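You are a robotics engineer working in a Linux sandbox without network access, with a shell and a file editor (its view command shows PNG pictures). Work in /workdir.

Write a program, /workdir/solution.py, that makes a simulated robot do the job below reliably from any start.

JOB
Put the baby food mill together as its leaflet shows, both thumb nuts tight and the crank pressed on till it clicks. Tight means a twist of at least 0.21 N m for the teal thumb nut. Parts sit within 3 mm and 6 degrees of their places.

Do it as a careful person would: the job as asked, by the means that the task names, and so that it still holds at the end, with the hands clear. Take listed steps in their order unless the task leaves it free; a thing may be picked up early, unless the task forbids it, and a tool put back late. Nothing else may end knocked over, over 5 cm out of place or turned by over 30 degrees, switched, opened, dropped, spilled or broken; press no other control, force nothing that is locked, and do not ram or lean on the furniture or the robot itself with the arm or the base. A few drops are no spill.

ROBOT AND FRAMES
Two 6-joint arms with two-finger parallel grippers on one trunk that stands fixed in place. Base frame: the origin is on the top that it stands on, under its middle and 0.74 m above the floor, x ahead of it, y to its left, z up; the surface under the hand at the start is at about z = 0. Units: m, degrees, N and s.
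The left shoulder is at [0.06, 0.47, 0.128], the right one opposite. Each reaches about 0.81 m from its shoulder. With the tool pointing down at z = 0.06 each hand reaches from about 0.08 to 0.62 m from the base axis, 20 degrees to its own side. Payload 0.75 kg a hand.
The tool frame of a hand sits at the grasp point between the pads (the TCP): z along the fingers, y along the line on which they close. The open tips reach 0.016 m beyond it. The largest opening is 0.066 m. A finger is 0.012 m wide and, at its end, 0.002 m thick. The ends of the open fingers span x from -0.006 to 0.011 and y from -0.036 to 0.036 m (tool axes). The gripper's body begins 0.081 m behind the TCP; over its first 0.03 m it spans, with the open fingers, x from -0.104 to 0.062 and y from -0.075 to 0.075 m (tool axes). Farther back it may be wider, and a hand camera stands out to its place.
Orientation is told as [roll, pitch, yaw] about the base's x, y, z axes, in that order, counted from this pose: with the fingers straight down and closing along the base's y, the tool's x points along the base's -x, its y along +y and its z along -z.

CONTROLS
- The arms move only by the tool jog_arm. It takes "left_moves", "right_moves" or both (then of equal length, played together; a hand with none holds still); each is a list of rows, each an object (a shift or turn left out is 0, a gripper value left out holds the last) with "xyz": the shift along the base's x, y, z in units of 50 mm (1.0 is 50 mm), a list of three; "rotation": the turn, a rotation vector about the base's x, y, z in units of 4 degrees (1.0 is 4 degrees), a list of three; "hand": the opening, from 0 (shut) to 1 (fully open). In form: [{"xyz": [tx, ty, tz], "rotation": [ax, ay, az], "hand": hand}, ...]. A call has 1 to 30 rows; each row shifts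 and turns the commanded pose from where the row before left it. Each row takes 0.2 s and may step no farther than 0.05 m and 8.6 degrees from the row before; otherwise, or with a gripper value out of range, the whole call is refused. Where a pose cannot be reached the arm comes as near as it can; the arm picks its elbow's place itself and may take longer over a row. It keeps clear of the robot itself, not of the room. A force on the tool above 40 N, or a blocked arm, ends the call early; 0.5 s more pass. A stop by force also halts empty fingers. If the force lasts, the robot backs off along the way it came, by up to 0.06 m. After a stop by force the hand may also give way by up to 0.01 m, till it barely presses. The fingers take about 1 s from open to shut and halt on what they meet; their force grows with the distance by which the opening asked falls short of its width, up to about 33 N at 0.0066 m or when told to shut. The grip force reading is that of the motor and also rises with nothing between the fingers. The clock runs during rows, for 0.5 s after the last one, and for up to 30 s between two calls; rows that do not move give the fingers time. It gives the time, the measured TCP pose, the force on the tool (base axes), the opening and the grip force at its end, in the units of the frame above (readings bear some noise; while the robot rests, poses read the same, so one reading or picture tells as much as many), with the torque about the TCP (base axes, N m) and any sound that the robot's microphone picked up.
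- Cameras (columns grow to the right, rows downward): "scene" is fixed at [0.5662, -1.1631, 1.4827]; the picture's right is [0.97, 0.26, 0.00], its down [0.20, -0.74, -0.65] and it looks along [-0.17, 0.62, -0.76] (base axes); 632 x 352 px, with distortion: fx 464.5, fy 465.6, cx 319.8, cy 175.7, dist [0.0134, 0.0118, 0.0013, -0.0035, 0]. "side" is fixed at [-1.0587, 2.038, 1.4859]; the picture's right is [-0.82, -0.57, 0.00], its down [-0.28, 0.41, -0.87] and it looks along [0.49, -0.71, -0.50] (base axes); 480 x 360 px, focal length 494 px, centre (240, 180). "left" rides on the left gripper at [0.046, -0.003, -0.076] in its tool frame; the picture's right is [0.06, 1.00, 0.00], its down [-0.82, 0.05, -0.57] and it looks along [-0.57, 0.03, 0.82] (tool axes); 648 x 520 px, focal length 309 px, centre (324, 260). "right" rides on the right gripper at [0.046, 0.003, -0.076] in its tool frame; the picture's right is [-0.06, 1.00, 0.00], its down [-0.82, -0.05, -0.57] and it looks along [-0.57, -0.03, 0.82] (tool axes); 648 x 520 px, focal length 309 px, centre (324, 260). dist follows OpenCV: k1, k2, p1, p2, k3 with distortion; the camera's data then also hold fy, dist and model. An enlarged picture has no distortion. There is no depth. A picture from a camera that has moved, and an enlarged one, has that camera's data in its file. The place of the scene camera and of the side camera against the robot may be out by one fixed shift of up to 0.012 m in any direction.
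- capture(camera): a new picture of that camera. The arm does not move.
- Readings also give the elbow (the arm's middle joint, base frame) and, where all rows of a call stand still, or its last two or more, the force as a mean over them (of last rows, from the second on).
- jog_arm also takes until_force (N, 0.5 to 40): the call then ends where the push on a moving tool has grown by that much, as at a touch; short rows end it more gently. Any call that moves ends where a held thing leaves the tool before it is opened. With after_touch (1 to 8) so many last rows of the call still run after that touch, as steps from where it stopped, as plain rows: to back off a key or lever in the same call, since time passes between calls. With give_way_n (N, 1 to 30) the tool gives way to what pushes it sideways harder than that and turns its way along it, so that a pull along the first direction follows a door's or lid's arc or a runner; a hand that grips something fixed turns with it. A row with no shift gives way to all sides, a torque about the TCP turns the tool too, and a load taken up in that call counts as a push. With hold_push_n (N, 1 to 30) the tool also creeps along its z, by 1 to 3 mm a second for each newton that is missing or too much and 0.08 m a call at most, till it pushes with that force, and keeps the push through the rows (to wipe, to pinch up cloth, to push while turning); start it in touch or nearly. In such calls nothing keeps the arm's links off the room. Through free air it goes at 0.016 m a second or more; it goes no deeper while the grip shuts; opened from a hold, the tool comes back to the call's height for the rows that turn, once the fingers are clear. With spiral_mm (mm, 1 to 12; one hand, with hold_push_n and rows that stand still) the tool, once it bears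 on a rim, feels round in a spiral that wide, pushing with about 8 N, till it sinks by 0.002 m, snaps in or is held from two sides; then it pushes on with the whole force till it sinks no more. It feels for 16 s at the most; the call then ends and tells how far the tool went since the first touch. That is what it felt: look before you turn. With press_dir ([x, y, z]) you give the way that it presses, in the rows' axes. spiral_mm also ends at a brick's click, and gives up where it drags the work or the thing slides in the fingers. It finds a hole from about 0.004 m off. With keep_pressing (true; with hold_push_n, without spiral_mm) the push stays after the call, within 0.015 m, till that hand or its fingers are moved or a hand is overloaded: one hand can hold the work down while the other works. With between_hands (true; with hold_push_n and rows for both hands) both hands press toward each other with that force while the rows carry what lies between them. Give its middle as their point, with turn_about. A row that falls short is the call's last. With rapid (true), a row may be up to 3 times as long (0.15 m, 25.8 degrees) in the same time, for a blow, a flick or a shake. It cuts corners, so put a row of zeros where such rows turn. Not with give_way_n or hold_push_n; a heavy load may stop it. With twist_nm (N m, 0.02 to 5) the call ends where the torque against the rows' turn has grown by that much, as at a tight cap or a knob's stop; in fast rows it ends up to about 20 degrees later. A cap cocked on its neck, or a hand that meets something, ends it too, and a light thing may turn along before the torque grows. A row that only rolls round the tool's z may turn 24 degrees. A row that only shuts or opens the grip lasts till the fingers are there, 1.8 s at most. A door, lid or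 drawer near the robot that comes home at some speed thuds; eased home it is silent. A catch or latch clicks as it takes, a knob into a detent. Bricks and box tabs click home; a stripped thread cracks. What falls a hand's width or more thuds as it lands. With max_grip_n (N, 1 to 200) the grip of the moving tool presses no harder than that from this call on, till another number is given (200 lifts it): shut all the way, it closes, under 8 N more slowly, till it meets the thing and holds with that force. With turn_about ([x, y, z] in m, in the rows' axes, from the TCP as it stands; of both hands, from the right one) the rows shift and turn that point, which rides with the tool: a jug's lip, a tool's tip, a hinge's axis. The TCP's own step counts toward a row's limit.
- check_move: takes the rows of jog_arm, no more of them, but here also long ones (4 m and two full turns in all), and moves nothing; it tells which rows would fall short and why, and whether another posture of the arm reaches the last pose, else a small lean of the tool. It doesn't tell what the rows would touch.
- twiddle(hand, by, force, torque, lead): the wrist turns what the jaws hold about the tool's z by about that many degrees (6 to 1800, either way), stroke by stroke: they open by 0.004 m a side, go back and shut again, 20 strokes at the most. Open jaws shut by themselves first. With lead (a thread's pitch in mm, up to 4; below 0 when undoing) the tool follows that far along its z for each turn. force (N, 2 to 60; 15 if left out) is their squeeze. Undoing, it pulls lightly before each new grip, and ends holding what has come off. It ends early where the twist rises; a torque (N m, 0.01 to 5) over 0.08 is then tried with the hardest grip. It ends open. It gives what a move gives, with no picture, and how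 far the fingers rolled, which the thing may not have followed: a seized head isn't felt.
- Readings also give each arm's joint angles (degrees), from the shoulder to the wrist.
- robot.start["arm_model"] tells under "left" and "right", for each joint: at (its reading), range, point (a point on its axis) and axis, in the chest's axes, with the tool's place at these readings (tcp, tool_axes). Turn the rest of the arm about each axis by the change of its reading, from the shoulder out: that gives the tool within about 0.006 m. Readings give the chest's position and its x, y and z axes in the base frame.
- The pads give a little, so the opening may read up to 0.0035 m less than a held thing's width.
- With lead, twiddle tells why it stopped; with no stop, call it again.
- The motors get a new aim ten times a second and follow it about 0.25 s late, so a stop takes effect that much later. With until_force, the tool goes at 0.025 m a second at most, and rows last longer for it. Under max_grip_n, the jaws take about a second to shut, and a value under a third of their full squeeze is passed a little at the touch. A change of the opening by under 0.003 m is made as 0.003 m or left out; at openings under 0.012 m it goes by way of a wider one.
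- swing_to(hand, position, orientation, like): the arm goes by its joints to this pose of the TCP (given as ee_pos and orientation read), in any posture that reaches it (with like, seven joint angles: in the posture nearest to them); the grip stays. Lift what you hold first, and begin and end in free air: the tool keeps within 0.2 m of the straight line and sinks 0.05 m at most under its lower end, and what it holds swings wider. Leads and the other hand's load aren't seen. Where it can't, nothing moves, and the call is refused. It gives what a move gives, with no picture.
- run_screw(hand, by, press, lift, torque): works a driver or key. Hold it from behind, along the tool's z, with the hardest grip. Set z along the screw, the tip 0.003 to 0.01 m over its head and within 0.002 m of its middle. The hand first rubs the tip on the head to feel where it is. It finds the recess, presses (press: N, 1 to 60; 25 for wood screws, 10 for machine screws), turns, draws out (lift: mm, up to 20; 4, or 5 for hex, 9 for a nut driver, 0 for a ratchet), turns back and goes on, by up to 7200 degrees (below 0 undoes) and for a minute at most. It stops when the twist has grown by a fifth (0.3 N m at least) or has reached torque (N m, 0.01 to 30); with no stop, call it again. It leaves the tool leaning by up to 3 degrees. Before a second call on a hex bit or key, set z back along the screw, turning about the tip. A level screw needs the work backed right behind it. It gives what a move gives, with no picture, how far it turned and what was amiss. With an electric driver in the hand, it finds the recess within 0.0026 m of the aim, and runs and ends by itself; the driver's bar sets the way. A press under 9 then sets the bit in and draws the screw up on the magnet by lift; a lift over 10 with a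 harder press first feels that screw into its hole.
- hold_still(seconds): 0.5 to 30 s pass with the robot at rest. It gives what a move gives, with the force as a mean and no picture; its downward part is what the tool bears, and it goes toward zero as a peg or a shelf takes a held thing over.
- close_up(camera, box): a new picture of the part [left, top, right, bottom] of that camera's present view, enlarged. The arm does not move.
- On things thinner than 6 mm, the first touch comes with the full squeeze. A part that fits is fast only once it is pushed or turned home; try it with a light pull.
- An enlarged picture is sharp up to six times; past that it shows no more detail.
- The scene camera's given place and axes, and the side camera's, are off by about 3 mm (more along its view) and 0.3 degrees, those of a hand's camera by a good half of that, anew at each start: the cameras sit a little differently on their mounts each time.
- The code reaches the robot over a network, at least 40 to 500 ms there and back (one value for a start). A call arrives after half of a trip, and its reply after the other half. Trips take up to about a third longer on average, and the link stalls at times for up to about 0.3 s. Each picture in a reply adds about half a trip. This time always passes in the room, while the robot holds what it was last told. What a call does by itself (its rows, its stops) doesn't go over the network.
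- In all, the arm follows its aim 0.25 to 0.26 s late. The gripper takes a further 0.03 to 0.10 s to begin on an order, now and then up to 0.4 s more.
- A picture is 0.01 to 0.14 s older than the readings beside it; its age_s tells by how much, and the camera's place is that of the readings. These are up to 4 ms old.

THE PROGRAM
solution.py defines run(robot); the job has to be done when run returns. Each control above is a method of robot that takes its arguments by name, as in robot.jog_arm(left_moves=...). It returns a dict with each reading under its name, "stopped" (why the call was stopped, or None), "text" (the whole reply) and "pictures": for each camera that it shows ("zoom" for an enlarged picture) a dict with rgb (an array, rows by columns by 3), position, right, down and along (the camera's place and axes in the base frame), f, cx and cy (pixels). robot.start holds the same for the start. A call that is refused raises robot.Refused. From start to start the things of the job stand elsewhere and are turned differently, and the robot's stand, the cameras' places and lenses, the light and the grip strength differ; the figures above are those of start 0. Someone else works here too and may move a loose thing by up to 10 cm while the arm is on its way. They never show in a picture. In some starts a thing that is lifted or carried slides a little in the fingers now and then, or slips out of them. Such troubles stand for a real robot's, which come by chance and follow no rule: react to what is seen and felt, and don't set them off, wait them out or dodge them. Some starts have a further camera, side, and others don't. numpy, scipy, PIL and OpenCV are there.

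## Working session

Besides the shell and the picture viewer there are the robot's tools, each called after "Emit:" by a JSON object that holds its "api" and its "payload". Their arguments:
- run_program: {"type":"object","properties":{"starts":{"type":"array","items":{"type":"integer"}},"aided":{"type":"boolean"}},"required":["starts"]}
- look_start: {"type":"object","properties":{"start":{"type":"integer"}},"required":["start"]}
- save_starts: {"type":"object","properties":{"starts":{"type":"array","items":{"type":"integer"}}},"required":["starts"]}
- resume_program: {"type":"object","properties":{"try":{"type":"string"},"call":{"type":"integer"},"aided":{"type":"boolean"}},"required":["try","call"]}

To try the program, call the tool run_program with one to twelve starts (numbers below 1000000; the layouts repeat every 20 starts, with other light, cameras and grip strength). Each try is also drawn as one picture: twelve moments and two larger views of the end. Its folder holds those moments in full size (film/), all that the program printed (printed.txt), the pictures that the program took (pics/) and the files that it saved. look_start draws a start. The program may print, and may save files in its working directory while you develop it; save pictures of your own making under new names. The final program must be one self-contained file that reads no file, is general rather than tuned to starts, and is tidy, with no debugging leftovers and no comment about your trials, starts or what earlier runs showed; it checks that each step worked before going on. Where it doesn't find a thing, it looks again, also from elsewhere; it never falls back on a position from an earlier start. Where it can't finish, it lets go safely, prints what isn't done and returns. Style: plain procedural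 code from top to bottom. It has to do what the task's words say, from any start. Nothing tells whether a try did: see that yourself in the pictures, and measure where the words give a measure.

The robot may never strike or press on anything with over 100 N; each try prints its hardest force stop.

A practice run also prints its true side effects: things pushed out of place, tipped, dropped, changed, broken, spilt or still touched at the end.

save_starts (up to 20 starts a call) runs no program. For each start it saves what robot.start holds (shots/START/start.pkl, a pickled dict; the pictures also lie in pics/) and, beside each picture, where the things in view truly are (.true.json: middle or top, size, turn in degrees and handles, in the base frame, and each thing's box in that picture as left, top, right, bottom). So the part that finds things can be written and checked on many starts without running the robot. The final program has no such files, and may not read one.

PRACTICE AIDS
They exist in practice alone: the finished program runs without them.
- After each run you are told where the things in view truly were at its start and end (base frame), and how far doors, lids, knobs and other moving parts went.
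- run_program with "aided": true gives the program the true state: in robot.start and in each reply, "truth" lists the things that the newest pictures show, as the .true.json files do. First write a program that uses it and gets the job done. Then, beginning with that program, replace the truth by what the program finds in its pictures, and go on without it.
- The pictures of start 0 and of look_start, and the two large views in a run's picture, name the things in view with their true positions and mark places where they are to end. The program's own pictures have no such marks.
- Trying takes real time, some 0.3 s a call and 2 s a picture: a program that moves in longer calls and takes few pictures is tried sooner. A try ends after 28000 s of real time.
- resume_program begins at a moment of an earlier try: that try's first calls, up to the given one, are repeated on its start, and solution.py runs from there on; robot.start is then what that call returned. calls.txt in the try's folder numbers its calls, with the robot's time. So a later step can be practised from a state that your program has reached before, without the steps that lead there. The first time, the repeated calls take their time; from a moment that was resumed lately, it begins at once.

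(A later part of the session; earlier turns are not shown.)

```bash
cd /workdir; cat src/h_pick.py src/i_fit.py
```

```text
# ---------------------------------------------------------------- taking and setting down

def forget(thing):
    world['loose'] = [other for other in world['loose'] if other is not thing]


def close_look(hand, kind, pose):
    return look(hand, middle(kind, pose), 1.3 * extent(kind) + 0.02)


def inspect(thing):
    """Look closely at a part that was seen before, and note just how it lies. Tells whether it is still there."""
    kind, point = thing['kind'], middle(thing['kind'], thing['pose'])
    for hand in sorted(HANDS, key=lambda hand: -point[1] * SIDE[hand]):
        park(OTHER[hand])
        for elevations, swings in (((62, 72, 52), (0, 30, -30, 60, -60)), ((50, 40, 75), (45, -45, 20, -20))):
            if face(hand, point, 0.15 + 0.6 * extent(kind), elevations, swings):
                view = close_look(hand, kind, thing['pose'])
                score, pose = max([recognise(view, kind, at, mill()) for at in patches(view, kind, mill())[:1] + [point]],
                                  key=lambda pair: pair[0])
                if score > 0.5:
                    thing.update(pose=pose, score=score)
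                    return True
                take_stock(look(hand))
                if not any(other is thing for other in world['loose']):
                    return False
    forget(thing)
    return False


def find(kind, towards):
    """A loose part of this kind, freshly seen; of several, the one nearest to a point."""
    places = [(hand, (x, y * SIDE[hand])) for y in (0.08, 0.28, 0.45) for x in (0.15, 0.3, 0.43) for hand in HANDS]
    for _ in range(40):
        things = [thing for thing in world['loose'] if thing['kind'] == kind]
        if things:
            thing = min(things, key=lambda thing: np.linalg.norm(thing['pose'][:3, 3] - towards) + max(0, 0.75 - thing['score']) * 3)
            if inspect(thing):
                return thing
        elif places:
            hand, place = min(places, key=lambda pair: np.linalg.norm(pair[1] - world['last'][:2]))
            places.remove((hand, place))
            park(OTHER[hand])
            for view in sweep(hand, [place]):
                take_stock(view)
    raise Trouble(f'the {kind} is nowhere to be seen')


def sharpen(hand, thing):
    """Refine where a part lies, as the hand comes near it."""
    kind, pose = thing['kind'], thing['pose']
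    view = close_look(hand, kind, pose)
    others = view['hands'] + bodies(mill() + lying(thing))
    move, share, _ = fit([view], bodies([(kind, pose)]), others, frame(middle(kind, pose)), (3, 3, 2, 1.5, 1.5, 3), 5)
    if share * overlap(view, kind, move @ pose, others) < 0.4:
        raise Trouble(f'the {kind} is not where it was')
    thing['pose'] = move @ pose


def holds(hand):
    held = arms[hand]['held']
    return held is not None and abs(opening(hand) - held['width']) < 5


def see_load(hand, views, strict=True):
    """Measure how the part sits in the fingers, in which it may have slid or swung. Gives its pose."""
    held = arms[hand]['held']
    if not holds(hand):
        raise Trouble(f"the {held['kind']} has left the fingers")
    kind, pose = held['kind'], tool(hand) @ held['grip']
    others = [(hand_model(opening(hand))['fingers'], tool(hand))] + bodies(mill())
    pads = tool(hand) @ frame((PAD * MM, 0, (TIP - 4) * MM))
    small = extent(kind) < 0.06
    depth, lean = 3 if len(views) > 1 else 0.2 if small else 1, 0.02 if small else 2
    guesses = [(0, pose, 4, lean), (0.02, tool(hand) @ held['taken'], 4, lean), (0.04, pose, 9, lean)]
    for drop, swing in ((5, 0), (0, 6), (0, -6), (10, 0), (0, 14), (0, -14), (0, 25), (0, -25), (0, 40), (0, -40)):
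        guesses.append((0.1 + abs(swing) / 300, raised(pads @ turn('y', swing) @ inv(pads) @ pose, -drop * MM), 4, 2))
    best = (0, pose)
    for doubt, guess, search, lean in guesses:
        if best[0] + 2 * doubt < 0.85:
            move, share, _ = fit(views, bodies([(kind, guess)]), others, pads @ turn('y', -35), (3, 1.5, depth, lean, lean, lean), search)
            best = max(best, (share - doubt, move @ guess), key=lambda pair: pair[0])
    state['share'] = best[0]
    if best[0] > 0.4:
        held['grip'] = inv(tool(hand)) @ best[1]
    elif strict:
        raise Trouble(f'the {kind} does not sit in the fingers as it should')
    return tool(hand) @ held['grip']


def work_loose(hand, plan):
    """Rock the held part slowly off the rim, and see that the tray stays behind as it is lifted."""
    gripped = tool(hand)
    for sway in plan['sways']:
        glide(hand, sway @ gripped, 0.03, 0)
        call('hold_still', seconds=7)
    glide(hand, raised(gripped, 0.04), learn=0)
    view = look(hand)
    beside = [[(x * MM, y * MM, 4 * MM) for x in (-65, -55, -45, 45, 55, 65)] for y in (-6, 8)]
    spots = pixels(view, apply(view['tool'] @ inv(gripped) @ plan['rim'], beside)).astype(np.float32)
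    inside, outside = cv2.remap(view['maps'][COLOURS.index('tray')], spots, None, cv2.INTER_LINEAR).mean(1)
    if inside - outside > 0.6:
        glide(hand, gripped, learn=0)
        let_go(hand)
        raise Trouble('the sleeve is still wedged on the tray')
    arms[hand]['held']['grip'] = inv(tool(hand)) @ raised(tool(hand) @ arms[hand]['held']['grip'], 2 * MM)


def pick(thing, plan):
    hand, grasp, kind = plan['hand'], plan['grasp'], thing['kind']
    world['failed'].append(thing['pose'] @ grasp)
    park(OTHER[hand])
    grip(hand, plan['spread'])
    travel(hand, posture(hand, thing['pose'] @ grasp @ frame((0, 0, -0.06))))
    for back in (0.022, 0):
        sharpen(hand, thing)
        miss = glide(hand, thing['pose'] @ grasp @ frame((0, 0, -back)), learn=0.3 * (back > 0), within=(9, 9) if back else (0.9, 1.3))
    if np.linalg.norm(miss[:3]) > 4 * MM:
        raise Trouble(f'the fingers do not get round the {kind}')
    taken = inv(tool(hand)) @ thing['pose']
    arms[hand]['held'] = dict(kind=kind, width=plan['width'], grip=taken, taken=taken, home=thing['pose'])
    world['last'] = thing['pose'][:3, 3]
    grip(hand, 0, SQUEEZE.get(kind, 200))
    if not holds(hand):
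        raise Trouble(f'the fingers have missed the {kind}')
    forget(thing)
    if 'sways' in plan:
        work_loose(hand, plan)
    else:
        glide(hand, raised(tool(hand), 0.03), learn=0)
    see_load(hand, [look(hand)])
    world['failed'].pop()


def let_go(hand, width=0, back=0.03):
    """Open the fingers a little and draw them off what they held."""
    grip(hand, max(opening(hand) + 11, width))
    arms[hand]['held'] = None
    glide(hand, tool(hand) @ frame((0, 0, -back)))


def carry_to(hand, goals, height):
    """Bring the held part over the easiest of the goals. Gives that goal."""
    held = arms[hand]['held']
    goal = best_goal(hand, held['grip'], held['width'], goals, height, scenery(), {})[1]
    if goal is None:
        raise Trouble(f"the {held['kind']} is held so that it cannot be put in place")
    travel(hand, posture(hand, raised(goal, height) @ inv(held['grip'])))
    return goal


def set_down(hand, goals):
    held = arms[hand]['held']
    goal = carry_to(hand, goals, 0.02)
    see_load(hand, [look(hand)], strict=False)
    for height in (4 * MM, -1 * MM):
        glide(hand, raised(goal, height) @ inv(held['grip']), 0.04, 0.3 * (height > 0), (9, 2))
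    world['loose'].append(dict(kind=held['kind'], pose=goal, score=0.9))
    world['last'] = goal[:3, 3]
    let_go(hand)


def put_aside(hand):
    """Set the held part down on a free place."""
    kind = arms[hand]['held']['kind']
    places = free_places(kind, KINDS[kind][2][2] if kind == 'crank' else -UP, scenery())
    set_down(hand, [(cost, swivelled(kind, place, spin)) for cost, place in places for spin in ANY])


def put_back(hand):
    """Set the held part down where and how it was taken."""
    held = arms[hand]['held']
    pose = held['home'] @ inv(held['taken'])
    sag = (apply(held['home'], cloud(held['kind'])) - apply(pose @ held['grip'], cloud(held['kind'])))[:, 2].max()
    travel(hand, posture(hand, raised(pose, 0.03)))
    glide(hand, raised(pose, max(sag, 0)))
    world['last'] = held['home'][:3, 3]
    let_go(hand)


def put_here(hand):
    """Take the held part straight down until something bears it, and leave it there."""
    kind, pose = carried([hand])[0]
    below = shifted(hand, joints(hand), -UP * apply(pose, cloud(kind))[:, 2].min())
    send(hand, [below + lag(hand, below, 0)], until_force=8)
    world['last'] = tool(hand)[:3, 3]
    let_go(hand)


# ---------------------------------------------------------------- putting a part in its place

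# For each kind: the height of its seat, the part that it goes into or onto, and the heights over its seat at which it is
# first held, at which it meets that part, and at which it is checked on the way down.
FITS = dict(
    cup=(17.3, 'stand', 30, 6.5, ()),
    hopper=(72, 'stand', 100, 75, (70, 55, 40, 20)),
    sieve=(79, 'hopper', 60, 8, ()),
    paddle=(82, 'sieve', 55, 14, (9,)),
    sleeve=(103, 'paddle', 76, 55, (50, 38, 20)),
    bridge=(129, 'stand', 52, 29, (22, 14, 7)),
    nut=(149, 'stand', 20, 5, ()),
    crank=(146.5, 'bridge', 32, 12, (7,)))


def seat_of(kind, x):
    """Where a part belongs, given how the one under it truly sits."""
    height, under = FITS[kind][:2]
    mouth = (0, 0, 76 * MM if under == 'paddle' else 10 * MM)
    offset = next((apply(seat, mouth) for name, seat in world['fitted'] if name == under), np.zeros(3))
    return world['stand'] @ frame((offset[0] + x * MM, offset[1], height * MM))


def register(view, spread=(2, 2, 2, 0.3, 0.3, 0.3), search=5):
    """Correct the calibration of the view's hand, for its present posture, by how the mill shows in the view."""
    move, share, _ = fit([view], bodies(mill()), view['hands'] + bodies(carried()), raised(world['stand'], 0.08), spread, search)
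    if share > 0.35:
        arms[view['hand']]['base'] = inv(move) @ arms[view['hand']]['base']
        view.update(camera=inv(move) @ view['camera'], tool=inv(move) @ view['tool'])
        view['hands'][0] = (view['hands'][0][0], view['tool'])
    return view


def follow_stand(view):
    """Note where the stand is now, should it have been pushed."""
    move, share, _ = fit([view], bodies(mill()), view['hands'] + bodies(carried()), world['stand'], (10, 10, 1.5, 0.3, 0.3, 5), 10)
    step = step_of(inv(world['stand']) @ move @ world['stand'])
    if share > 0.45 and np.linalg.norm(step * (1, 1, 0, 0, 0, 0.2)) > 6 * MM:
        world['stand'] = world['stand'] @ motion(step * (1, 1, 0, 0, 0, 1))


def watch(hand, kind, goal):
    """Bring this hand's camera to where it best sees the other hand put a part in its place."""
    other, entry = OTHER[hand], FITS[kind][3] * MM
    marks = cloud(kind)[::len(cloud(kind)) // 50]
    poses = [raised(goal, height) for height in (0, entry)]
    tools = [pose @ inv(arms[other]['held']['grip']) for pose in poses]
    point, best = middle(kind, poses[1]), (-1, None)
    ways = list(product((20, 32, 45, 58, 70), (0, 25, -25, 50, -50), (0,)))
    sweep_of_hand = np.vstack([apply(pose, hand_cloud()) for pose in tools])
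    for q in list(vantages(hand, point, 0.23, ways, sweep_of_hand)) or vantages(hand, point, 0.31, ways, sweep_of_hand):
        view = dict(camera=tool(hand, q) @ lens(hand), f=1, centre=0)
        score = 0.5 * np.sin(np.radians(angle(view['camera'][:3, 3] - point, (tools[1] @ lens(other))[:3, 3] - point)))
        for pose, holder in zip(poses, tools):
            points = apply(pose, marks)
            depth = cast(view, [(hand_model(opening(other))['whole'], holder)] + bodies(mill()), pixels(view, points))[0]
            score += np.mean(depth > apply(inv(view['camera']), points)[:, 2])
        best = max(best, (score, q), key=lambda pair: pair[0])
    state['watching'] = best[1] is not None
    if state['watching']:
        travel(hand, best[1])
        view = look(hand, middle('stand', world['stand']), 0.24)
        follow_stand(view)
        register(view)


def both_views(hand, kind, pose):
    """Views of a part at the mill from the working hand and from the watching one."""
    views = [register(look(hand))]
    if state['watching']:
        views.append(register(look(OTHER[hand], middle(kind, pose), max(0.11, extent(kind))), (0.5, 0.5, 0.5, 0.1, 0.1, 0.1), 2))
    return views


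def alike(goal, pose):
    """The goal, turned about its axis to the bearing that the pose has."""
    R = goal[:3, :3].T @ pose[:3, :3]
    return goal @ turn('z', np.degrees(np.arctan2(R[1, 0] - R[0, 1], R[0, 0] + R[1, 1])))


def line_up(hand, kind, goal, height):
    """Hold the part just over its place, and right on its axis, as both cameras see it."""
    held = arms[hand]['held']
    for count in range(5):
        pose = see_load(hand, both_views(hand, kind, tool(hand) @ held['grip']))
        goal = goal if kind in ('hopper', 'bridge') else alike(goal, pose)
        miss = gap(pose, raised(goal, height))
        if np.linalg.norm(miss * (1, 1, 0.3, 0.03, 0.03, 0.05)) < (1.2 + 0.3 * count) * MM:
            break
        glide(hand, raised(goal, max(height, pose[2, 3] - goal[2, 3] - 0.035)) @ inv(held['grip']), within=(0.7, 2))
    return goal


def lower(hand, kind, goal, heights):
    """Lower the part by stages. Tells whether it went all the way without meeting anything."""
    for height in heights:
        miss = glide(hand, raised(goal, height * MM) @ inv(arms[hand]['held']['grip']), 0.03, 0, (9, 4 if height > 0 else 2))
        if miss[2] < -4.5 * MM:
            return False
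    return True


def insert(hand, kind, x):
    """Put the held part in its place and let go."""
    _, _, first, entry, stages = FITS[kind]
    state['goal'] = seat_of(kind, x)
    spin = inv(world['stand']) @ carry_to(hand, spun(kind, seat_of(kind, x)), first * MM)
    see_load(hand, [look(hand)])
    watch(OTHER[hand], kind, world['stand'] @ spin)
    state['goal'] = world['stand'] @ spin
    for _ in range(3):
        goal = state['goal'] = line_up(hand, kind, state['goal'], (entry + 4.5) * MM)
        if lower(hand, kind, goal, stages + (2, -1)):
            if see_load(hand, both_views(hand, kind, goal), strict=False)[2, 3] - goal[2, 3] < 4.5 * MM:
                return let_go(hand)
        glide(hand, raised(goal, (entry + 5) * MM) @ inv(arms[hand]['held']['grip']), 0.04, 0)
    world['failed'].append(goal @ inv(arms[hand]['held']['grip']))
    raise Trouble(f'the {kind} does not go into its place')


def sits(pose, goal):
    return np.linalg.norm(gap(pose, goal)[:3] * (1, 1, 0.8)) < 3 * MM and angle(pose[:3, 2], goal[:3, 2]) < 5.5


def sight_at_mill(views, kind, goal):
    """The pose in which a part best shows at the mill, in its place or stuck above it, with a score up to one."""
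    others = views[0]['hands'][:1] + bodies(mill())
    best = (0, goal)
    for height in range(0, int(FITS[kind][3]) + 7, 7):
        guess = raised(goal, height * MM)
        move, share, _ = fit(views, bodies([(kind, guess)]), others, guess, (2, 2, 6, 3, 3, 5), 5)
        colour = max(overlap(view, kind, move @ guess, view['hands'] + bodies(mill())) for view in views)
        best = max(best, (share * min(1, 0.4 + colour) - 0.1 * (not sits(move @ guess, goal)), move @ guess), key=lambda pair: pair[0])
        if best[0] > 0.55:
            break
    return best


def look_at_mill(kind, goal, views):
    """How a part lies at the mill, by these views and by others while they leave doubt; None if it is not there."""
    best = sight_at_mill(views, kind, goal) if views else (0, goal)
    for hand, elevations in (('left', (58, 50)), ('right', (58, 50)), ('left', (72, 42))):
        if best[0] > 0.45 and sits(best[1], goal):
            break
        park(OTHER[hand])
        if face(hand, middle(kind, goal), 0.14 + 0.6 * extent(kind), elevations, (40, -40, 0)):
            stand, view = world['stand'], look(hand)
            follow_stand(view)
            moved = world['stand'] @ inv(stand)
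            goal = moved @ goal
            score, pose = sight_at_mill([register(view), close_look(hand, kind, goal)][1:], kind, goal)
            best = max((best[0] - 0.05, moved @ best[1]), (score, pose), key=lambda pair: pair[0])
    return (best[1], sits(best[1], goal)) if best[0] > 0.3 else (None, False)
```

```bash
cd /workdir; cat src/j_fasten.py src/k_job.py; cat dev/off.py dev/r4.py dev/lg.sh dev/brief.sh
```

```text
# ---------------------------------------------------------------- the nuts and the crank

NUT_SEAT = 141 * MM
STROKE = 150


def steady(hand, x):
    """Hold the light stand by the column at x, clear of the other hand as that turns."""
    swept = [apply(tool(OTHER[hand]) @ turn('z', spin), hand_cloud()) for spin in range(0, 360, 45)]
    points = np.vstack([near(scenery(), world['stand'])] + swept)
    poses = [frame((x * MM, 0, height * MM)) @ turn('z', bearing) @ turn('y', tilt) @ DOWN @ frame((-PAD * MM, 0, (8 - TIP) * MM))
             for height in (50, 64) for bearing in ANY for tilt in (45, 55, -45, -55)]
    costs = [effort(hand, world['stand'] @ pose, 46, points, -0.06 * (world['stand'] @ pose)[:3, 2]) for pose in poses]
    if min(costs) == np.inf:
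        raise Trouble(f'the {hand} hand finds no hold on the stand')
    pose = world['stand'] @ poses[np.argmin(costs)]
    grip(hand, 46)
    travel(hand, posture(hand, pose @ frame((0, 0, -0.06))))
    for back in (0.025, 0):
        register(look(hand))
        glide(hand, pose @ frame((0, 0, -back)), within=(9, 9) if back else (0.9, 4))
    grip(hand, 0)


def wrist(hand):
    """The wrist's angle, clockwise as the hand looks."""
    return -SIDE[hand] * np.degrees(joints(hand)[5])


def roll(hand, degrees, rest=0, **options):
    """Turn the wrist alone, clockwise as the hand looks. Tells whether it went all the way."""
    count = int(abs(degrees) / 23) + 1
    axis = -SIDE[hand] * chain(hand, arms[hand]['command'])[1][3:, 5]
    reply = call('jog_arm', **{hand + '_moves': [{'rotation': (axis * degrees / count / 4).tolist()}] * count + [{'xyz': [0, 0, 0]}] * rest}, **options)
    last = joints(hand)[5] if reply['stopped'] else arms[hand]['command'][5] - SIDE[hand] * np.radians(degrees)
    arms[hand]['command'] = np.r_[arms[hand]['command'][:5], last]
    return not reply['stopped']


def nut_height(hand, x):
    """How far above the bridge the nut on this post is seen to be."""
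    view = register(look(hand), (3, 3, 1.5, 0.3, 0.3, 1), 7)
    pose = world['stand'] @ frame((x * MM, 0, world['fitted'][-1][1][2, 3]))
    others = view['hands'] + bodies(mill()[:-1])
    move, share, _ = fit([view], bodies([('nut', pose)]), others, pose, (0.5, 0.5, 4, 0.5, 0.5, 0.1), 4)
    if share * overlap(view, 'nut', move @ pose, others) < 0.4:
        raise Trouble('the nut is not on its post')
    world['fitted'][-1] = ('nut', frame((x * MM, 0, (move @ pose)[2, 3])))
    return (move @ pose)[2, 3] - NUT_SEAT


def take_nut(hand, x, height, start, force):
    """Shut the fingers round the nut on this post, with the wrist turned to an angle. Gives the wrist's own friction."""
    roll(hand, start - 6 - wrist(hand))
    over = world['stand'] @ frame((x * MM, 0, NUT_SEAT + height + (7 + TIP) * MM)) @ DOWN
    for _ in range(3):
        if np.abs(glide(hand, alike(over, tool(hand)), within=(1.2, 2.5))[:3]).max() < 4 * MM:
            roll(hand, 6, 2)
            friction = max(twist(hand), 0)
            grip(hand, 0, force)
            if abs(opening(hand) - 28) < 4:
                return friction
            grip(hand, 40)
    raise Trouble('the fingers do not get round the nut')


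def twist(hand):
    return state['reply'][hand + '_wrist_torque'][2]


def tighten(hand, x, height):
    """Turn the nut on with a hard grip, by small steps. Tells whether it took well more than the twist that is asked."""
    friction, most = take_nut(hand, x, height, -40, 200), 0
    for _ in range(30):
        roll(hand, 2.5, 3)
        most = max(most, twist(hand) - friction)
        if most > 0.4:
            break
    grip(hand, 40)
    return most > 0.3


def screw_down(hand, x):
    """Run the nut down its thread in strokes with a light grip, then tighten it."""
    for _ in range(18):
        height = nut_height(hand, x)
        take_nut(hand, x, height, -STROKE, 11)
        free = roll(hand, 2 * STROKE, twist_nm=0.12)
        grip(hand, 40)
        if not free:
            wake(hand)
        if height < (0.3 if free else 2.5) * MM and tighten(hand, x, height):
            world['fitted'][-1] = ('nut', frame((x * MM, 0, NUT_SEAT)))
            return
    raise Trouble('the nut does not come tight')


def fasten(hand, x):
    """Screw on the nut that this hand has put on the post at x, while the other hand holds the stand."""
    over = world['stand'] @ frame((x * MM, 0, NUT_SEAT + 0.05)) @ DOWN
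    if np.linalg.norm(gap(tool(hand), over)[:3]) > 0.03:
        park(OTHER[hand])
        grip(hand, 40)
        travel(hand, posture(hand, alike(over, pointing((0, 0, 0), -60 * SIDE[hand]))))
    steady(OTHER[hand], -x)
    screw_down(hand, x)
    let_go(OTHER[hand], 46, 0.05)
    glide(hand, raised(tool(hand), 0.02))


def clicked():
    return 'snap' in state['heard'] or 'click' in state['heard']


def press_home():
    """Press on the crank's hub with shut fingers until it clicks."""
    top, points = frame(apply(world['fitted'][-1][1], (0, 0, 23 * MM))), scenery()
    ways = [(hand, top @ turn('z', bearing) @ DOWN @ frame((-PAD * MM, 0, -TIP * MM))) for hand in HANDS for bearing in ANY]
    hand, touch = min(ways, key=lambda way: effort(way[0], raised(world['stand'] @ way[1], 0.01), 0, points, 0.03 * UP))
    park(OTHER[hand])
    grip(hand, 0)
    travel(hand, posture(hand, raised(world['stand'] @ touch, 0.035)))
    view = look(hand)
    follow_stand(view)
    register(view)
    glide(hand, raised(world['stand'] @ touch, 4 * MM), within=(1, 2))
    for force in (12, 22, 30):
        if force < 30 or not clicked():
            call('jog_arm', **{hand + '_moves': [{'xyz': [0, 0, 0]}] * 12}, hold_push_n=force)
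    if not clicked():
        call('jog_arm', **{hand + '_moves': [{'xyz': [0, 0, -0.04]}] * 25}, until_force=40)
    wake(hand)
    if not clicked():
        raise Trouble('the crank does not click')


# ---------------------------------------------------------------- the job

STEPS = [('cup', 0), ('hopper', 0), ('sieve', 0), ('paddle', 0), ('sleeve', 0), ('bridge', 0), ('nut', POST), ('nut', -POST), ('crank', 0)]


def fetch(kind, x, askew):
    """Take a part so that it can be put in its place, by way of the table if need be. Gives the hand that holds it.

    askew is its pose if it is already at the mill but does not sit right."""
    for _ in range(4):
        thing = find(kind, seat_of(kind, x)[:3, 3]) if askew is None else dict(kind=kind, pose=askew)
        askew = None
        plan, stops = plan_for(thing, spun(kind, seat_of(kind, x)), FITS[kind][2] * MM)
        if plan:
            pick(thing, plan)
            if not stops:
                return plan['hand']
            set_down(plan['hand'], stops)
    raise Trouble(f'no hand finds a way to take the {kind}')


def recover():
    """Get the hands empty and clear after a step has failed."""
    for hand, way in product(HANDS, (put_aside, put_back, put_here)):
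        try:
            if holds(hand):
                wake(hand)
                way(hand)
            elif arms[hand]['held'] or state['reply'][hand + '_grasp_force'] > 4:
                world['last'] = tool(hand)[:3, 3]
                let_go(hand, 46)
                wake(hand)
        except Trouble as trouble:
            print(f'While clearing the hands: {trouble}.')


def persist(step, *arguments):
    """Carry out a step, and try it again where it fails."""
    for _ in range(3):
        try:
            return step(*arguments)
        except Trouble as trouble:
            print(f'Trying again: {trouble}.')
            recover()
    return step(*arguments)


def put_on(kind, x):
    """Bring a part to its place and see that it sits there. Gives the hand that did it."""
    askew, hand = None, None
    for _ in range(9):
        state['goal'], views = None, []
        try:
            hand = fetch(kind, x, askew)
            insert(hand, kind, x)
            views = both_views(hand, kind, state['goal'])
        except Trouble as trouble:
            print(f'Trying again: {trouble}.')
            at_mill = hand and state['goal'] is not None and not holds(hand)
            recover()
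            if not at_mill:
                askew = None
                continue
        askew, seated = persist(look_at_mill, kind, state['goal'], views)
        if seated:
            world['fitted'].append((kind, inv(world['stand']) @ askew))
            return hand
        print(f'The {kind} does not sit in its place.')
    raise Trouble(f'the {kind} could not be put in its place')


def prepare():
    """Calibrate both arms on the stand, and see what lies about."""
    world['wanted'] = [kind for kind in KINDS if kind != 'stand']
    for hand in HANDS:
        wake(hand)
    sightings = []
    persist(park, 'right')
    for hand in HANDS[::-1]:
        persist(park, OTHER[hand])
        sightings = persist(calibrate, hand, sightings)
    for hand in HANDS:
        persist(park, OTHER[hand])
        find_tray(hand, persist(survey, hand))


def assemble(steps):
    """Work through the steps, and strike each off once it is done."""
    while steps:
        kind, x = steps[0]
        world['wanted'] = list(dict(steps))
        state['heard'] = ''
        hand = put_on(kind, x)
        if kind == 'nut':
            persist(fasten, hand, x)
        if kind == 'crank':
            persist(press_home)
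        steps.pop(0)


def run(robot):
    steps = list(STEPS)
    set_up(robot)
    try:
        prepare()
        assemble(steps)
        print('The mill is put together.')
    except (Trouble, robot.Refused) as trouble:
        print(f"Giving up: {trouble}. Not done: {', '.join(kind for kind, _ in steps)}.")
        recover()
    for hand in HANDS:
        try:
            park(hand)
        except Trouble as trouble:
            print(f'The {hand} hand is not parked: {trouble}.')
# offline: all sources, with a fake robot that only has a start
import sys,pickle,glob,os,time
for _f in sorted(glob.glob('/workdir/src/*.py')): exec(compile(open(_f).read(),_f,'exec'))
exec(open('/workdir/dev/dv.py').read().split('\n',2)[2])
class Fake:
    def __init__(s,i): s.start=pickle.load(open(f'/workdir/shots/{i}/start.pkl','rb'))
def boot(i=0): set_up(Fake(i))
def rundir(r):
    r=str(r); a,_,b=r.partition('.'); return glob.glob(f'/workdir/runs/{int(a):03d}_'+(f'start{b}' if b else '*'))[0]
def recall(r,n):
    """restore the state at view n of run r and give the view"""
    d=pickle.load(open(f'{rundir(r)}/v{n:03d}.pkl','rb'))
    if 'robot' not in state: boot()
    world.update(d['world']); [arms[h].update({k:v for k,v in d['arms'][h].items() if k!='limits'}) for h in HANDS]; state['reply']=d['reply']
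    v=view_of(d['pic'],arms[d['extra']['hand']].get('gains',(1,1,1))); v.update(d['extra']); v['rgb']=d['pic']['rgb']; h=v['hand']
    v['hands']=[(hand_model(opening(h))['fingers'],v['tool']),(hand_model(opening(OTHER[h]))['whole'],tool(OTHER[h]))]
    return v
def crop(v,bs,S=400,others=None,margin=20):
    im=draw(v,bs,v['hands'] if others is None else others,3); f=np.vstack([pixels(v,apply(p,m['points'])) for m,p in bs]); f=(v['size']-1-f)*3
    lo=np.maximum(f.min(0)-margin,0).astype(int); hi=(f.max(0)+margin).astype(int); im=im[lo[1]:hi[1],lo[0]:hi[0]]; k=S/max(im.shape[:2]); return cv2.resize(im,None,fx=k,fy=k,interpolation=cv2.INTER_AREA)
def shape_fit(make,par,free,groups,poses,others=lambda v:v['hands'],spread=(20,20,20,5,5,5),iters=3,search=2):
    """joint refinement of shape parameters with a free pose per group of views"""
    par=dict(par)
    for it in range(iters):
        mesh=make(par); H=np.zeros((len(free),)*2); g=np.zeros(len(free)); sh=[]
        D=[(make({**par,k:par[k]+0.02})['points']-mesh['points'])/0.02 for k in free]
        for i,G in enumerate(groups):
            M,s,_=fit(G,[(mesh,poses[i])],others(G[0]),poses[i],spread,search); poses[i]=T=M@poses[i]; sh.append(s); Hh=0; gg=0
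            for v in G:
                L=outline(v,[(mesh,T)],others(v),1500)
                if len(L['points'])<8: continue
                loc=apply(inv(v['camera']),L['points']); sc=loc[:,2]/v['f']
                off,w=edge_candidates(v,L,int(np.clip(search*MM/np.median(sc),3,40))); off=off*sc[:,None]
                sg=np.maximum(search*MM*0.5*0.7**it,sc)[:,None]; like=w*np.exp(-.5*(off/sg)**2); b=like/(like.sum(1,keepdims=True)+.04)*w/(sc[:,None]+1e-4)**2
                pull=np.c_[L['across'],-np.sum(L['across']*loc[:,:2],1)/loc[:,2]]@v['camera'][:3,:3].T@T[:3,:3]
                P=apply(inv(T),L['points']); A,B=mesh['points'][mesh['edges'].T]
                t=np.clip(np.einsum('ijk,jk->ij',P[:,None]-A,B-A)/np.sum((B-A)**2,1),0,1)
                e=np.linalg.norm(A+t[...,None]*(B-A)-P[:,None],axis=2).argmin(1); t=t[np.arange(len(P)),e][:,None]
                Js=np.array([np.sum(pull*(d[mesh['edges'][e,0]]*(1-t)+d[mesh['edges'][e,1]]*t),1) for d in D]).T
                J=np.c_[pull,np.cross(P,pull),Js]; Hh=Hh+J.T@(J*b.sum(1)[:,None]); gg=gg+J.T@np.sum(b*off,1)
            Hh[:6,:6]+=np.diag(1/np.r_[np.array(spread[:3])*MM,np.radians(spread[3:])]**2)
            K=np.linalg.solve(Hh[:6,:6],Hh[:6,6:]); H+=Hh[6:,6:]-Hh[6:,:6]@K; g+=gg[6:]-K.T@gg[:6]
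        d=np.linalg.solve(H+np.eye(len(free))*4,g)
        for k,x in zip(free,d): par[k]=round(float(par[k]+x),2)
    print(par,'\n shares',np.array(sh))
    return par
exec(open('/workdir/dev/off.py').read())
def recall_mark(r,name):
    if 'robot' not in state: boot()
    d=pickle.load(open(f'{rundir(r)}/mark_{name}.pkl','rb')); world.update(d['world']); [arms[h].update({k:v for k,v in d['arms'][h].items() if k!='limits'}) for h in HANDS]
def chain_plan(th,k,x):
    s=k[:3]; t0=time.time()
    for _ in range(4):
        goals=spun(k,seat_of(k,x)); p,stops=plan_for(th,goals,FITS[k][2]*MM)
        if not p: return s+' FAIL',None
        g=best_goal(p['hand'],inv(p['grasp']),p['width'],stops or goals,0.03 if stops else FITS[k][2]*MM,scenery(th),{})[1]
        s+=f" {p['hand'][0]}{p['cost']:.1f} t{angle(p['grasp'][:3,2],-UP):.0f}"+(f" w{p['width']}" if k=='crank' else '')
        if not stops: return (s+f' {time.time()-t0:.0f}s' if p['cost']>4 or '>' in s else ''),g
        s+=f" >{(middle(k,g)[:2]*1000).round().astype(int).tolist()}a{angle(g[:3,2],UP):.0f}"; th['pose']=g
    return s+' LOOP',None
def plan_all(r,only=None):
    recall_mark(r,'seen'); out=[]
    for t in world['loose']:
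        if t['kind'] not in('crank','paddle') and t['score']>0.58: c=middle(t['kind'],t['pose']); t['pose']=frame(c*(1,1,0)+UP*floor(c[None])[0])@turn('z',np.degrees(np.arctan2(t['pose'][1,0],t['pose'][0,0])))
    for k,x in STEPS:
        ths=[t for t in world['loose'] if t['kind']==k]
        th=min(ths,key=lambda thing: np.linalg.norm(thing['pose'][:3, 3] - seat_of(k,x)[:3,3]) + max(0, 0.75 - thing['score']) * 3); g=None
        if only is None or k in only: s,g=chain_plan(th,k,x); out+=[s]*bool(s)
        world['fitted'].append((k,inv(world['stand'])@(g if g is not None else seat_of(k,x)))); world['loose']=[t for t in world['loose'] if t is not th]
    print(r,' | '.join(out),flush=True)
if __name__=='__main__':
    for r in sys.argv[2:]: plan_all(r,None if sys.argv[1]=='all' else sys.argv[1].split(','))
#!/bin/bash
# lg.sh run [from-pattern] [to-pattern]
cat /workdir/runs/$1*/log.txt | grep -v "head pan, tilt: \[[^]]*\]$" | sed -n "/${2:-.}/,/${3:-ZZZZ}/p" | sed 's/np.float64//; s/  */ /g; s/\[ /[/g; s/ \]/]/g; s/-0\. /0 /g; s/\. / /g; s/\.\]/]/g; s/ t[0-9]*\]/]/; s/0000000000*[0-9]//' | cut -c1-${W:-170}
#!/bin/bash
# brief.sh run : the key lines of every start of a run
for d in /workdir/runs/$1*; do echo "== $(basename $d)"; grep -E "MARK|PRINT|sight_at|plan_for|stopped in|heard|tighten" $d/log.txt | grep -v "torque grew" | sed 's/np.float64//; s/  */ /g; s/\[ /[/g; s/ \]/]/g; s/-0\. /0 /g; s/\. / /g; s/\.\]/]/g; s/ t[0-9]*\]/]/' | awk '/MARK/{m=$4; next} /sight_at/&&/True$/&&$6>0.6{printf "%s:%s ",$4,$6; next} /plan_for/&&!/None/{if($7+0<8) next} /tighten True/{printf "tight "; next} {print}' | cut -c1-${W:-150}; echo; done
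```

```bash
cd /workdir; cat dev/pv.py; cat dev/dv.py; cat dev/u1.py; dev/lg.sh 047_start77 "MARK paddle" | head -60
```

```text
import sys,pickle,cv2,numpy as np
# usage: pv.py run cols scale n...
run,cols,scale=sys.argv[1],int(sys.argv[2]),float(sys.argv[3])
import glob
a,_,b=run.partition('.'); run=glob.glob(f'/workdir/runs/{int(a):03d}_'+(f'start{b}' if b else '*'))[0]
ims=[]
for n in sys.argv[4:]:
    im=np.ascontiguousarray(pickle.load(open(f'{run}/v{int(n):03d}.pkl','rb'))['pic']['rgb'][::-1,::-1,::-1])
    im=cv2.resize(im,None,fx=scale,fy=scale,interpolation=cv2.INTER_AREA); cv2.putText(im,n,(3,14),0,0.5,(0,255,255)); ims.append(im)
h=max(i.shape[0] for i in ims); w=max(i.shape[1] for i in ims)
W=np.zeros((h*((len(ims)+cols-1)//cols),w*cols,3),np.uint8)
for k,i in enumerate(ims): W[k//cols*h:k//cols*h+i.shape[0],k%cols*w:k%cols*w+i.shape[1]]=i
cv2.imwrite('/workdir/dev/m.png',W)
import sys,pickle,glob,os
for _f in sorted(glob.glob('/workdir/src/[a-c]*.py')): exec(compile(open(_f).read(),_f,'exec'))
np.set_printoptions(precision=2,suppress=True,linewidth=170)
def load(f):
    p=pickle.load(open(f,'rb')); v=view_of(p); v['pic']=p; v['rgb']=p['rgb']; v['name']=f; return v
def draw(v,bodies,others=[],up=1):
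    im=cv2.resize(np.ascontiguousarray(v['rgb'][...,::-1]),None,fx=up,fy=up,interpolation=cv2.INTER_CUBIC)
    L=outline(v,bodies,others,2500)
    for s in L['spots']:
        x,y=np.round((s+.5)*up-.5).astype(int); im[y:y+1+(up>1),x:x+1+(up>1)]=(255,0,255)
    return im[::-1,::-1]
def sheet(ims,out='/workdir/dev/m.png',cols=3,scale=1):
    ims=[cv2.resize(i,None,fx=scale,fy=scale,interpolation=cv2.INTER_AREA) for i in ims]
    h=max(i.shape[0] for i in ims); w=max(i.shape[1] for i in ims)
    W=np.zeros((h*((len(ims)+cols-1)//cols),w*cols,3),np.uint8)
    for k,i in enumerate(ims): W[k//cols*h:k//cols*h+i.shape[0],k%cols*w:k%cols*w+i.shape[1]]=i
    cv2.imwrite(out,W)
def coarse(v,bodies,colour):
    m=silhouette(v,bodies,colour,4).astype(np.float32); o=cv2.resize(v['maps'][COLOURS.index(colour)],m.shape[::-1],interpolation=cv2.INTER_AREA)
    P=45; o=cv2.copyMakeBorder(2*o-1,P,P,P,P,cv2.BORDER_CONSTANT,value=0)
    r=cv2.matchTemplate(o,m,cv2.TM_CCORR); y,x=np.unravel_index(r.argmax(),r.shape)
    ys,xs=np.nonzero(m); c=np.array([xs.mean(),ys.mean()])*4
    a,b=unit(rays(v,c)[0]),unit(rays(v,c+4*np.array([x-P,y-P]))[0])
    v['camera']=v['camera']@motion(np.r_[0,0,0,np.cross(b,a)])
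def deg(s): return np.r_[s[:3]*1000,np.degrees(s[3:])]
def shape_fit(make,par,free,views,poses,others=lambda v:[],spread=(20,20,20,5,5,5),iters=3,search=2):
    """joint refinement of shape parameters with a free pose per view"""
    par=dict(par)
    for it in range(iters):
        mesh=make(par); H=np.zeros((len(free),)*2); g=np.zeros(len(free)); sh=[]
        D=[(make({**par,k:par[k]+0.02})['points']-mesh['points'])/0.02 for k in free]
        for i,v in enumerate(views):
            M,s,_=fit([v],[(mesh,poses[i])],others(v),poses[i],spread,search); poses[i]=T=M@poses[i]; sh.append(s)
            L=outline(v,[(mesh,T)],others(v),1500); loc=apply(inv(v['camera']),L['points']); sc=loc[:,2]/v['f']
            off,w=edge_candidates(v,L,int(np.clip(search*MM/np.median(sc),3,40))); off=off*sc[:,None]
            sg=np.maximum(search*MM*0.5*0.7**it,sc)[:,None]; like=w*np.exp(-.5*(off/sg)**2); b=like/(like.sum(1,keepdims=True)+.04)*w/(sc[:,None]+1e-4)**2
            pull=np.c_[L['across'],-np.sum(L['across']*loc[:,:2],1)/loc[:,2]]@v['camera'][:3,:3].T@T[:3,:3]
            P=apply(inv(T),L['points']); A,B=mesh['points'][mesh['edges'].T]
            t=np.clip(np.einsum('ijk,jk->ij',P[:,None]-A,B-A)/np.sum((B-A)**2,1),0,1)
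            e=np.linalg.norm(A+t[...,None]*(B-A)-P[:,None],axis=2).argmin(1); t=t[np.arange(len(P)),e][:,None]
            Js=np.array([np.sum(pull*(d[mesh['edges'][e,0]]*(1-t)+d[mesh['edges'][e,1]]*t),1) for d in D]).T
            J=np.c_[pull,np.cross(P,pull),Js]; Hh=J.T@(J*b.sum(1)[:,None]); gg=J.T@np.sum(b*off,1)
            Hh[:6,:6]+=np.diag(1/np.r_[np.array(spread[:3])*MM,np.radians(spread[3:])]**2)
            K=np.linalg.solve(Hh[:6,:6],Hh[:6,6:]); H+=Hh[6:,6:]-Hh[6:,:6]@K; g+=gg[6:]-K.T@gg[:6]
        d=np.linalg.solve(H+np.eye(len(free))*4,g)
        for k,x in zip(free,d): par[k]=round(float(par[k]+x),2)
    print(par,'\n shares',np.array(sh),'\n sd',dict(zip(free,np.round(np.sqrt(np.diag(np.linalg.inv(H+np.eye(len(free))*1e-3))),2).tolist())))
    return par
import sys
exec(open('/workdir/dev/off.py').read().replace("'/workdir/src/*.py'","sys.argv[1]+'/*.py'"))
for r,k,p,ns in (('47.77','paddle',(0.493,-0.351,0.01),(20,69,70,73,74,75,76,77)),('47.75','sieve',(0.319,-0.386,0.01),(19,20,49,50,51,52))):
    out=[]
    for n in ns:
        v=recall(r,n); pts=[q for q in patches(v,k,mill()) if np.linalg.norm(q-p)<0.06]
        if not pts: out.append((n,None)); continue
        s,T=recognise(v,k,pts[0],mill()); out.append((n,round(float(s),2),round(overlap(v,k,T,v['hands']),2),round(angle(T[:3,2],UP))))
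    print(r,out)
[c163 v68] MARK paddle
[c166 v69] inspect paddle True 0.59 [493 -351 5] up [0.14 -0.98 -0.11]
[c166 v69] plan_for paddle DETOUR ('right', 10.2, 'w', 8, 28, 'tilt', 65, [-0.2, 1.3, 33.4])
[c167 v69] grip r 28 -> 28.2 0.1
[c169 v70] !! sharpen the paddle is not where it was
[c169 v70] PRINT Trying again: the paddle is not where it was.
[c176 v74] inspect paddle False 0.59 [493 -351 5] up [0.14 -0.98 -0.11]
[c179 v76] inspect paddle False 0.27 [459 -338 41] up [0.02 0.1 0.99]
[c182 v78] inspect paddle False 0.26 [463 -349 34] up [-0.01 -0.55 0.84]
[c185 v80] inspect paddle False 0.26 [464 -350 34] up [0.02 -0.58 0.81]
[c188 v82] inspect paddle False 0.25 [463 -349 33] up [0.01 -0.57 0.82]
[c195 v86] inspect paddle False 0.26 [464 -350 34] up [0.03 -0.59 0.81]
[c208 v93] inspect paddle False 0.32 [479 -343 42] up [0.04 -0.34 0.94]
[c213 v96] inspect paddle False 0.28 [462 -345 34] up [0.17 -0.4 0.9]
[c220 v100] inspect paddle False 0.25 [463 -349 33] up [-0.03 -0.54 0.84]
[c254 v114] !! find the paddle is nowhere to be seen
[c254 v114] PRINT Trying again: the paddle is nowhere to be seen.
[c264 v119] inspect paddle False 0.31 [482 -339 42] up [0.03 -0.27 0.96]
[c271 v123] inspect paddle False 0.26 [464 -349 35] up [0.04 -0.53 0.84]
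[c279 v128] inspect paddle False 0.31 [439 -315 17] up [-0.92 -0.08 -0.38]
[c296 v136] inspect paddle False 0.27 [440 -319 20] up [-0.95 -0.24 -0.19]
[c320 v146] !! find the paddle is nowhere to be seen
[c320 v146] PRINT Trying again: the paddle is nowhere to be seen.
[c335 v154] inspect paddle False 0.3 [439 -315 17] up [-0.92 -0.07 -0.39]
[c370 v168] !! find the paddle is nowhere to be seen
[c370 v168] PRINT Trying again: the paddle is nowhere to be seen.
[c384 v175] inspect paddle False 0.32 [478 -343 40] up [0.15 -0.09 0.98]
[c389 v178] inspect paddle False 0.25 [450 -348 41] up [0.03 -0.06 1]
[c392 v180] inspect paddle False 0.26 [463 -350 33] up [0 -0.58 0.82]
[c395 v182] inspect paddle False 0.25 [462 -349 33] up [-0.06 -0.53 0.84]
[c402 v186] inspect paddle False 0.25 [463 -349 32] up [-0.04 -0.54 0.84]
[c417 v194] inspect paddle False 0.27 [437 -316 19] up [-0.9 -0.29 -0.33]
[c442 v204] !! find the paddle is nowhere to be seen
[c442 v204] PRINT Trying again: the paddle is nowhere to be seen.
[c456 v211] inspect paddle False 0.33 [481 -341 41] up [-0.07 0.38 0.92]
[c464 v216] inspect paddle False 0.29 [438 -315 18] up [-0.91 -0.06 -0.4]
[c481 v224] inspect paddle False 0.3 [438 -319 20] up [-0.96 -0.2 -0.19]
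[c505 v234] !! find the paddle is nowhere to be seen
[c505 v234] PRINT Trying again: the paddle is nowhere to be seen.
[c515 v239] inspect paddle False 0.37 [480 -342 42] up [-0.07 0.35 0.93]
[c522 v243] inspect paddle False 0.25 [464 -350 35] up [0.05 -0.56 0.83]
[c530 v248] inspect paddle False 0.29 [438 -315 17] up [-0.9 -0.08 -0.44]
[c565 v262] !! find the paddle is nowhere to be seen
[c565 v262] PRINT Trying again: the paddle is nowhere to be seen.
[c575 v267] inspect paddle False 0.35 [481 -341 42] up [-0.01 0.31 0.95]
[c578 v269] inspect paddle False 0.26 [464 -348 35] up [0.04 -0.51 0.86]
[c585 v273] inspect paddle False 0.26 [464 -350 33] up [0.02 -0.58 0.82]
[c593 v278] inspect paddle False 0.3 [438 -315 18] up [-0.91 -0.06 -0.4]
[c609 v286] inspect paddle False 0.27 [437 -316 19] up [-0.9 -0.32 -0.3]
[c634 v296] !! find the paddle is nowhere to be seen
[c634 v296] PRINT Trying again: the paddle is nowhere to be seen.
[c648 v303] inspect paddle False 0.35 [481 -341 41] up [0.08 -0.39 0.92]
[c656 v308] inspect paddle False 0.3 [438 -316 18] up [-0.89 -0.05 -0.46]
[c691 v322] !! find the paddle is nowhere to be seen
[c691 v322] PRINT Trying again: the paddle is nowhere to be seen.
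[c691 v322] PRINT Giving up: the paddle could not be put in its place Not done: paddle, sleeve, bridge, nut, nut, crank.
```

```bash
cd /workdir; python dev/pv.py 47.77 4 0.55 69 70 73 74 75 76 77 78; ls dev/m.png
```

```text
dev/m.png
```

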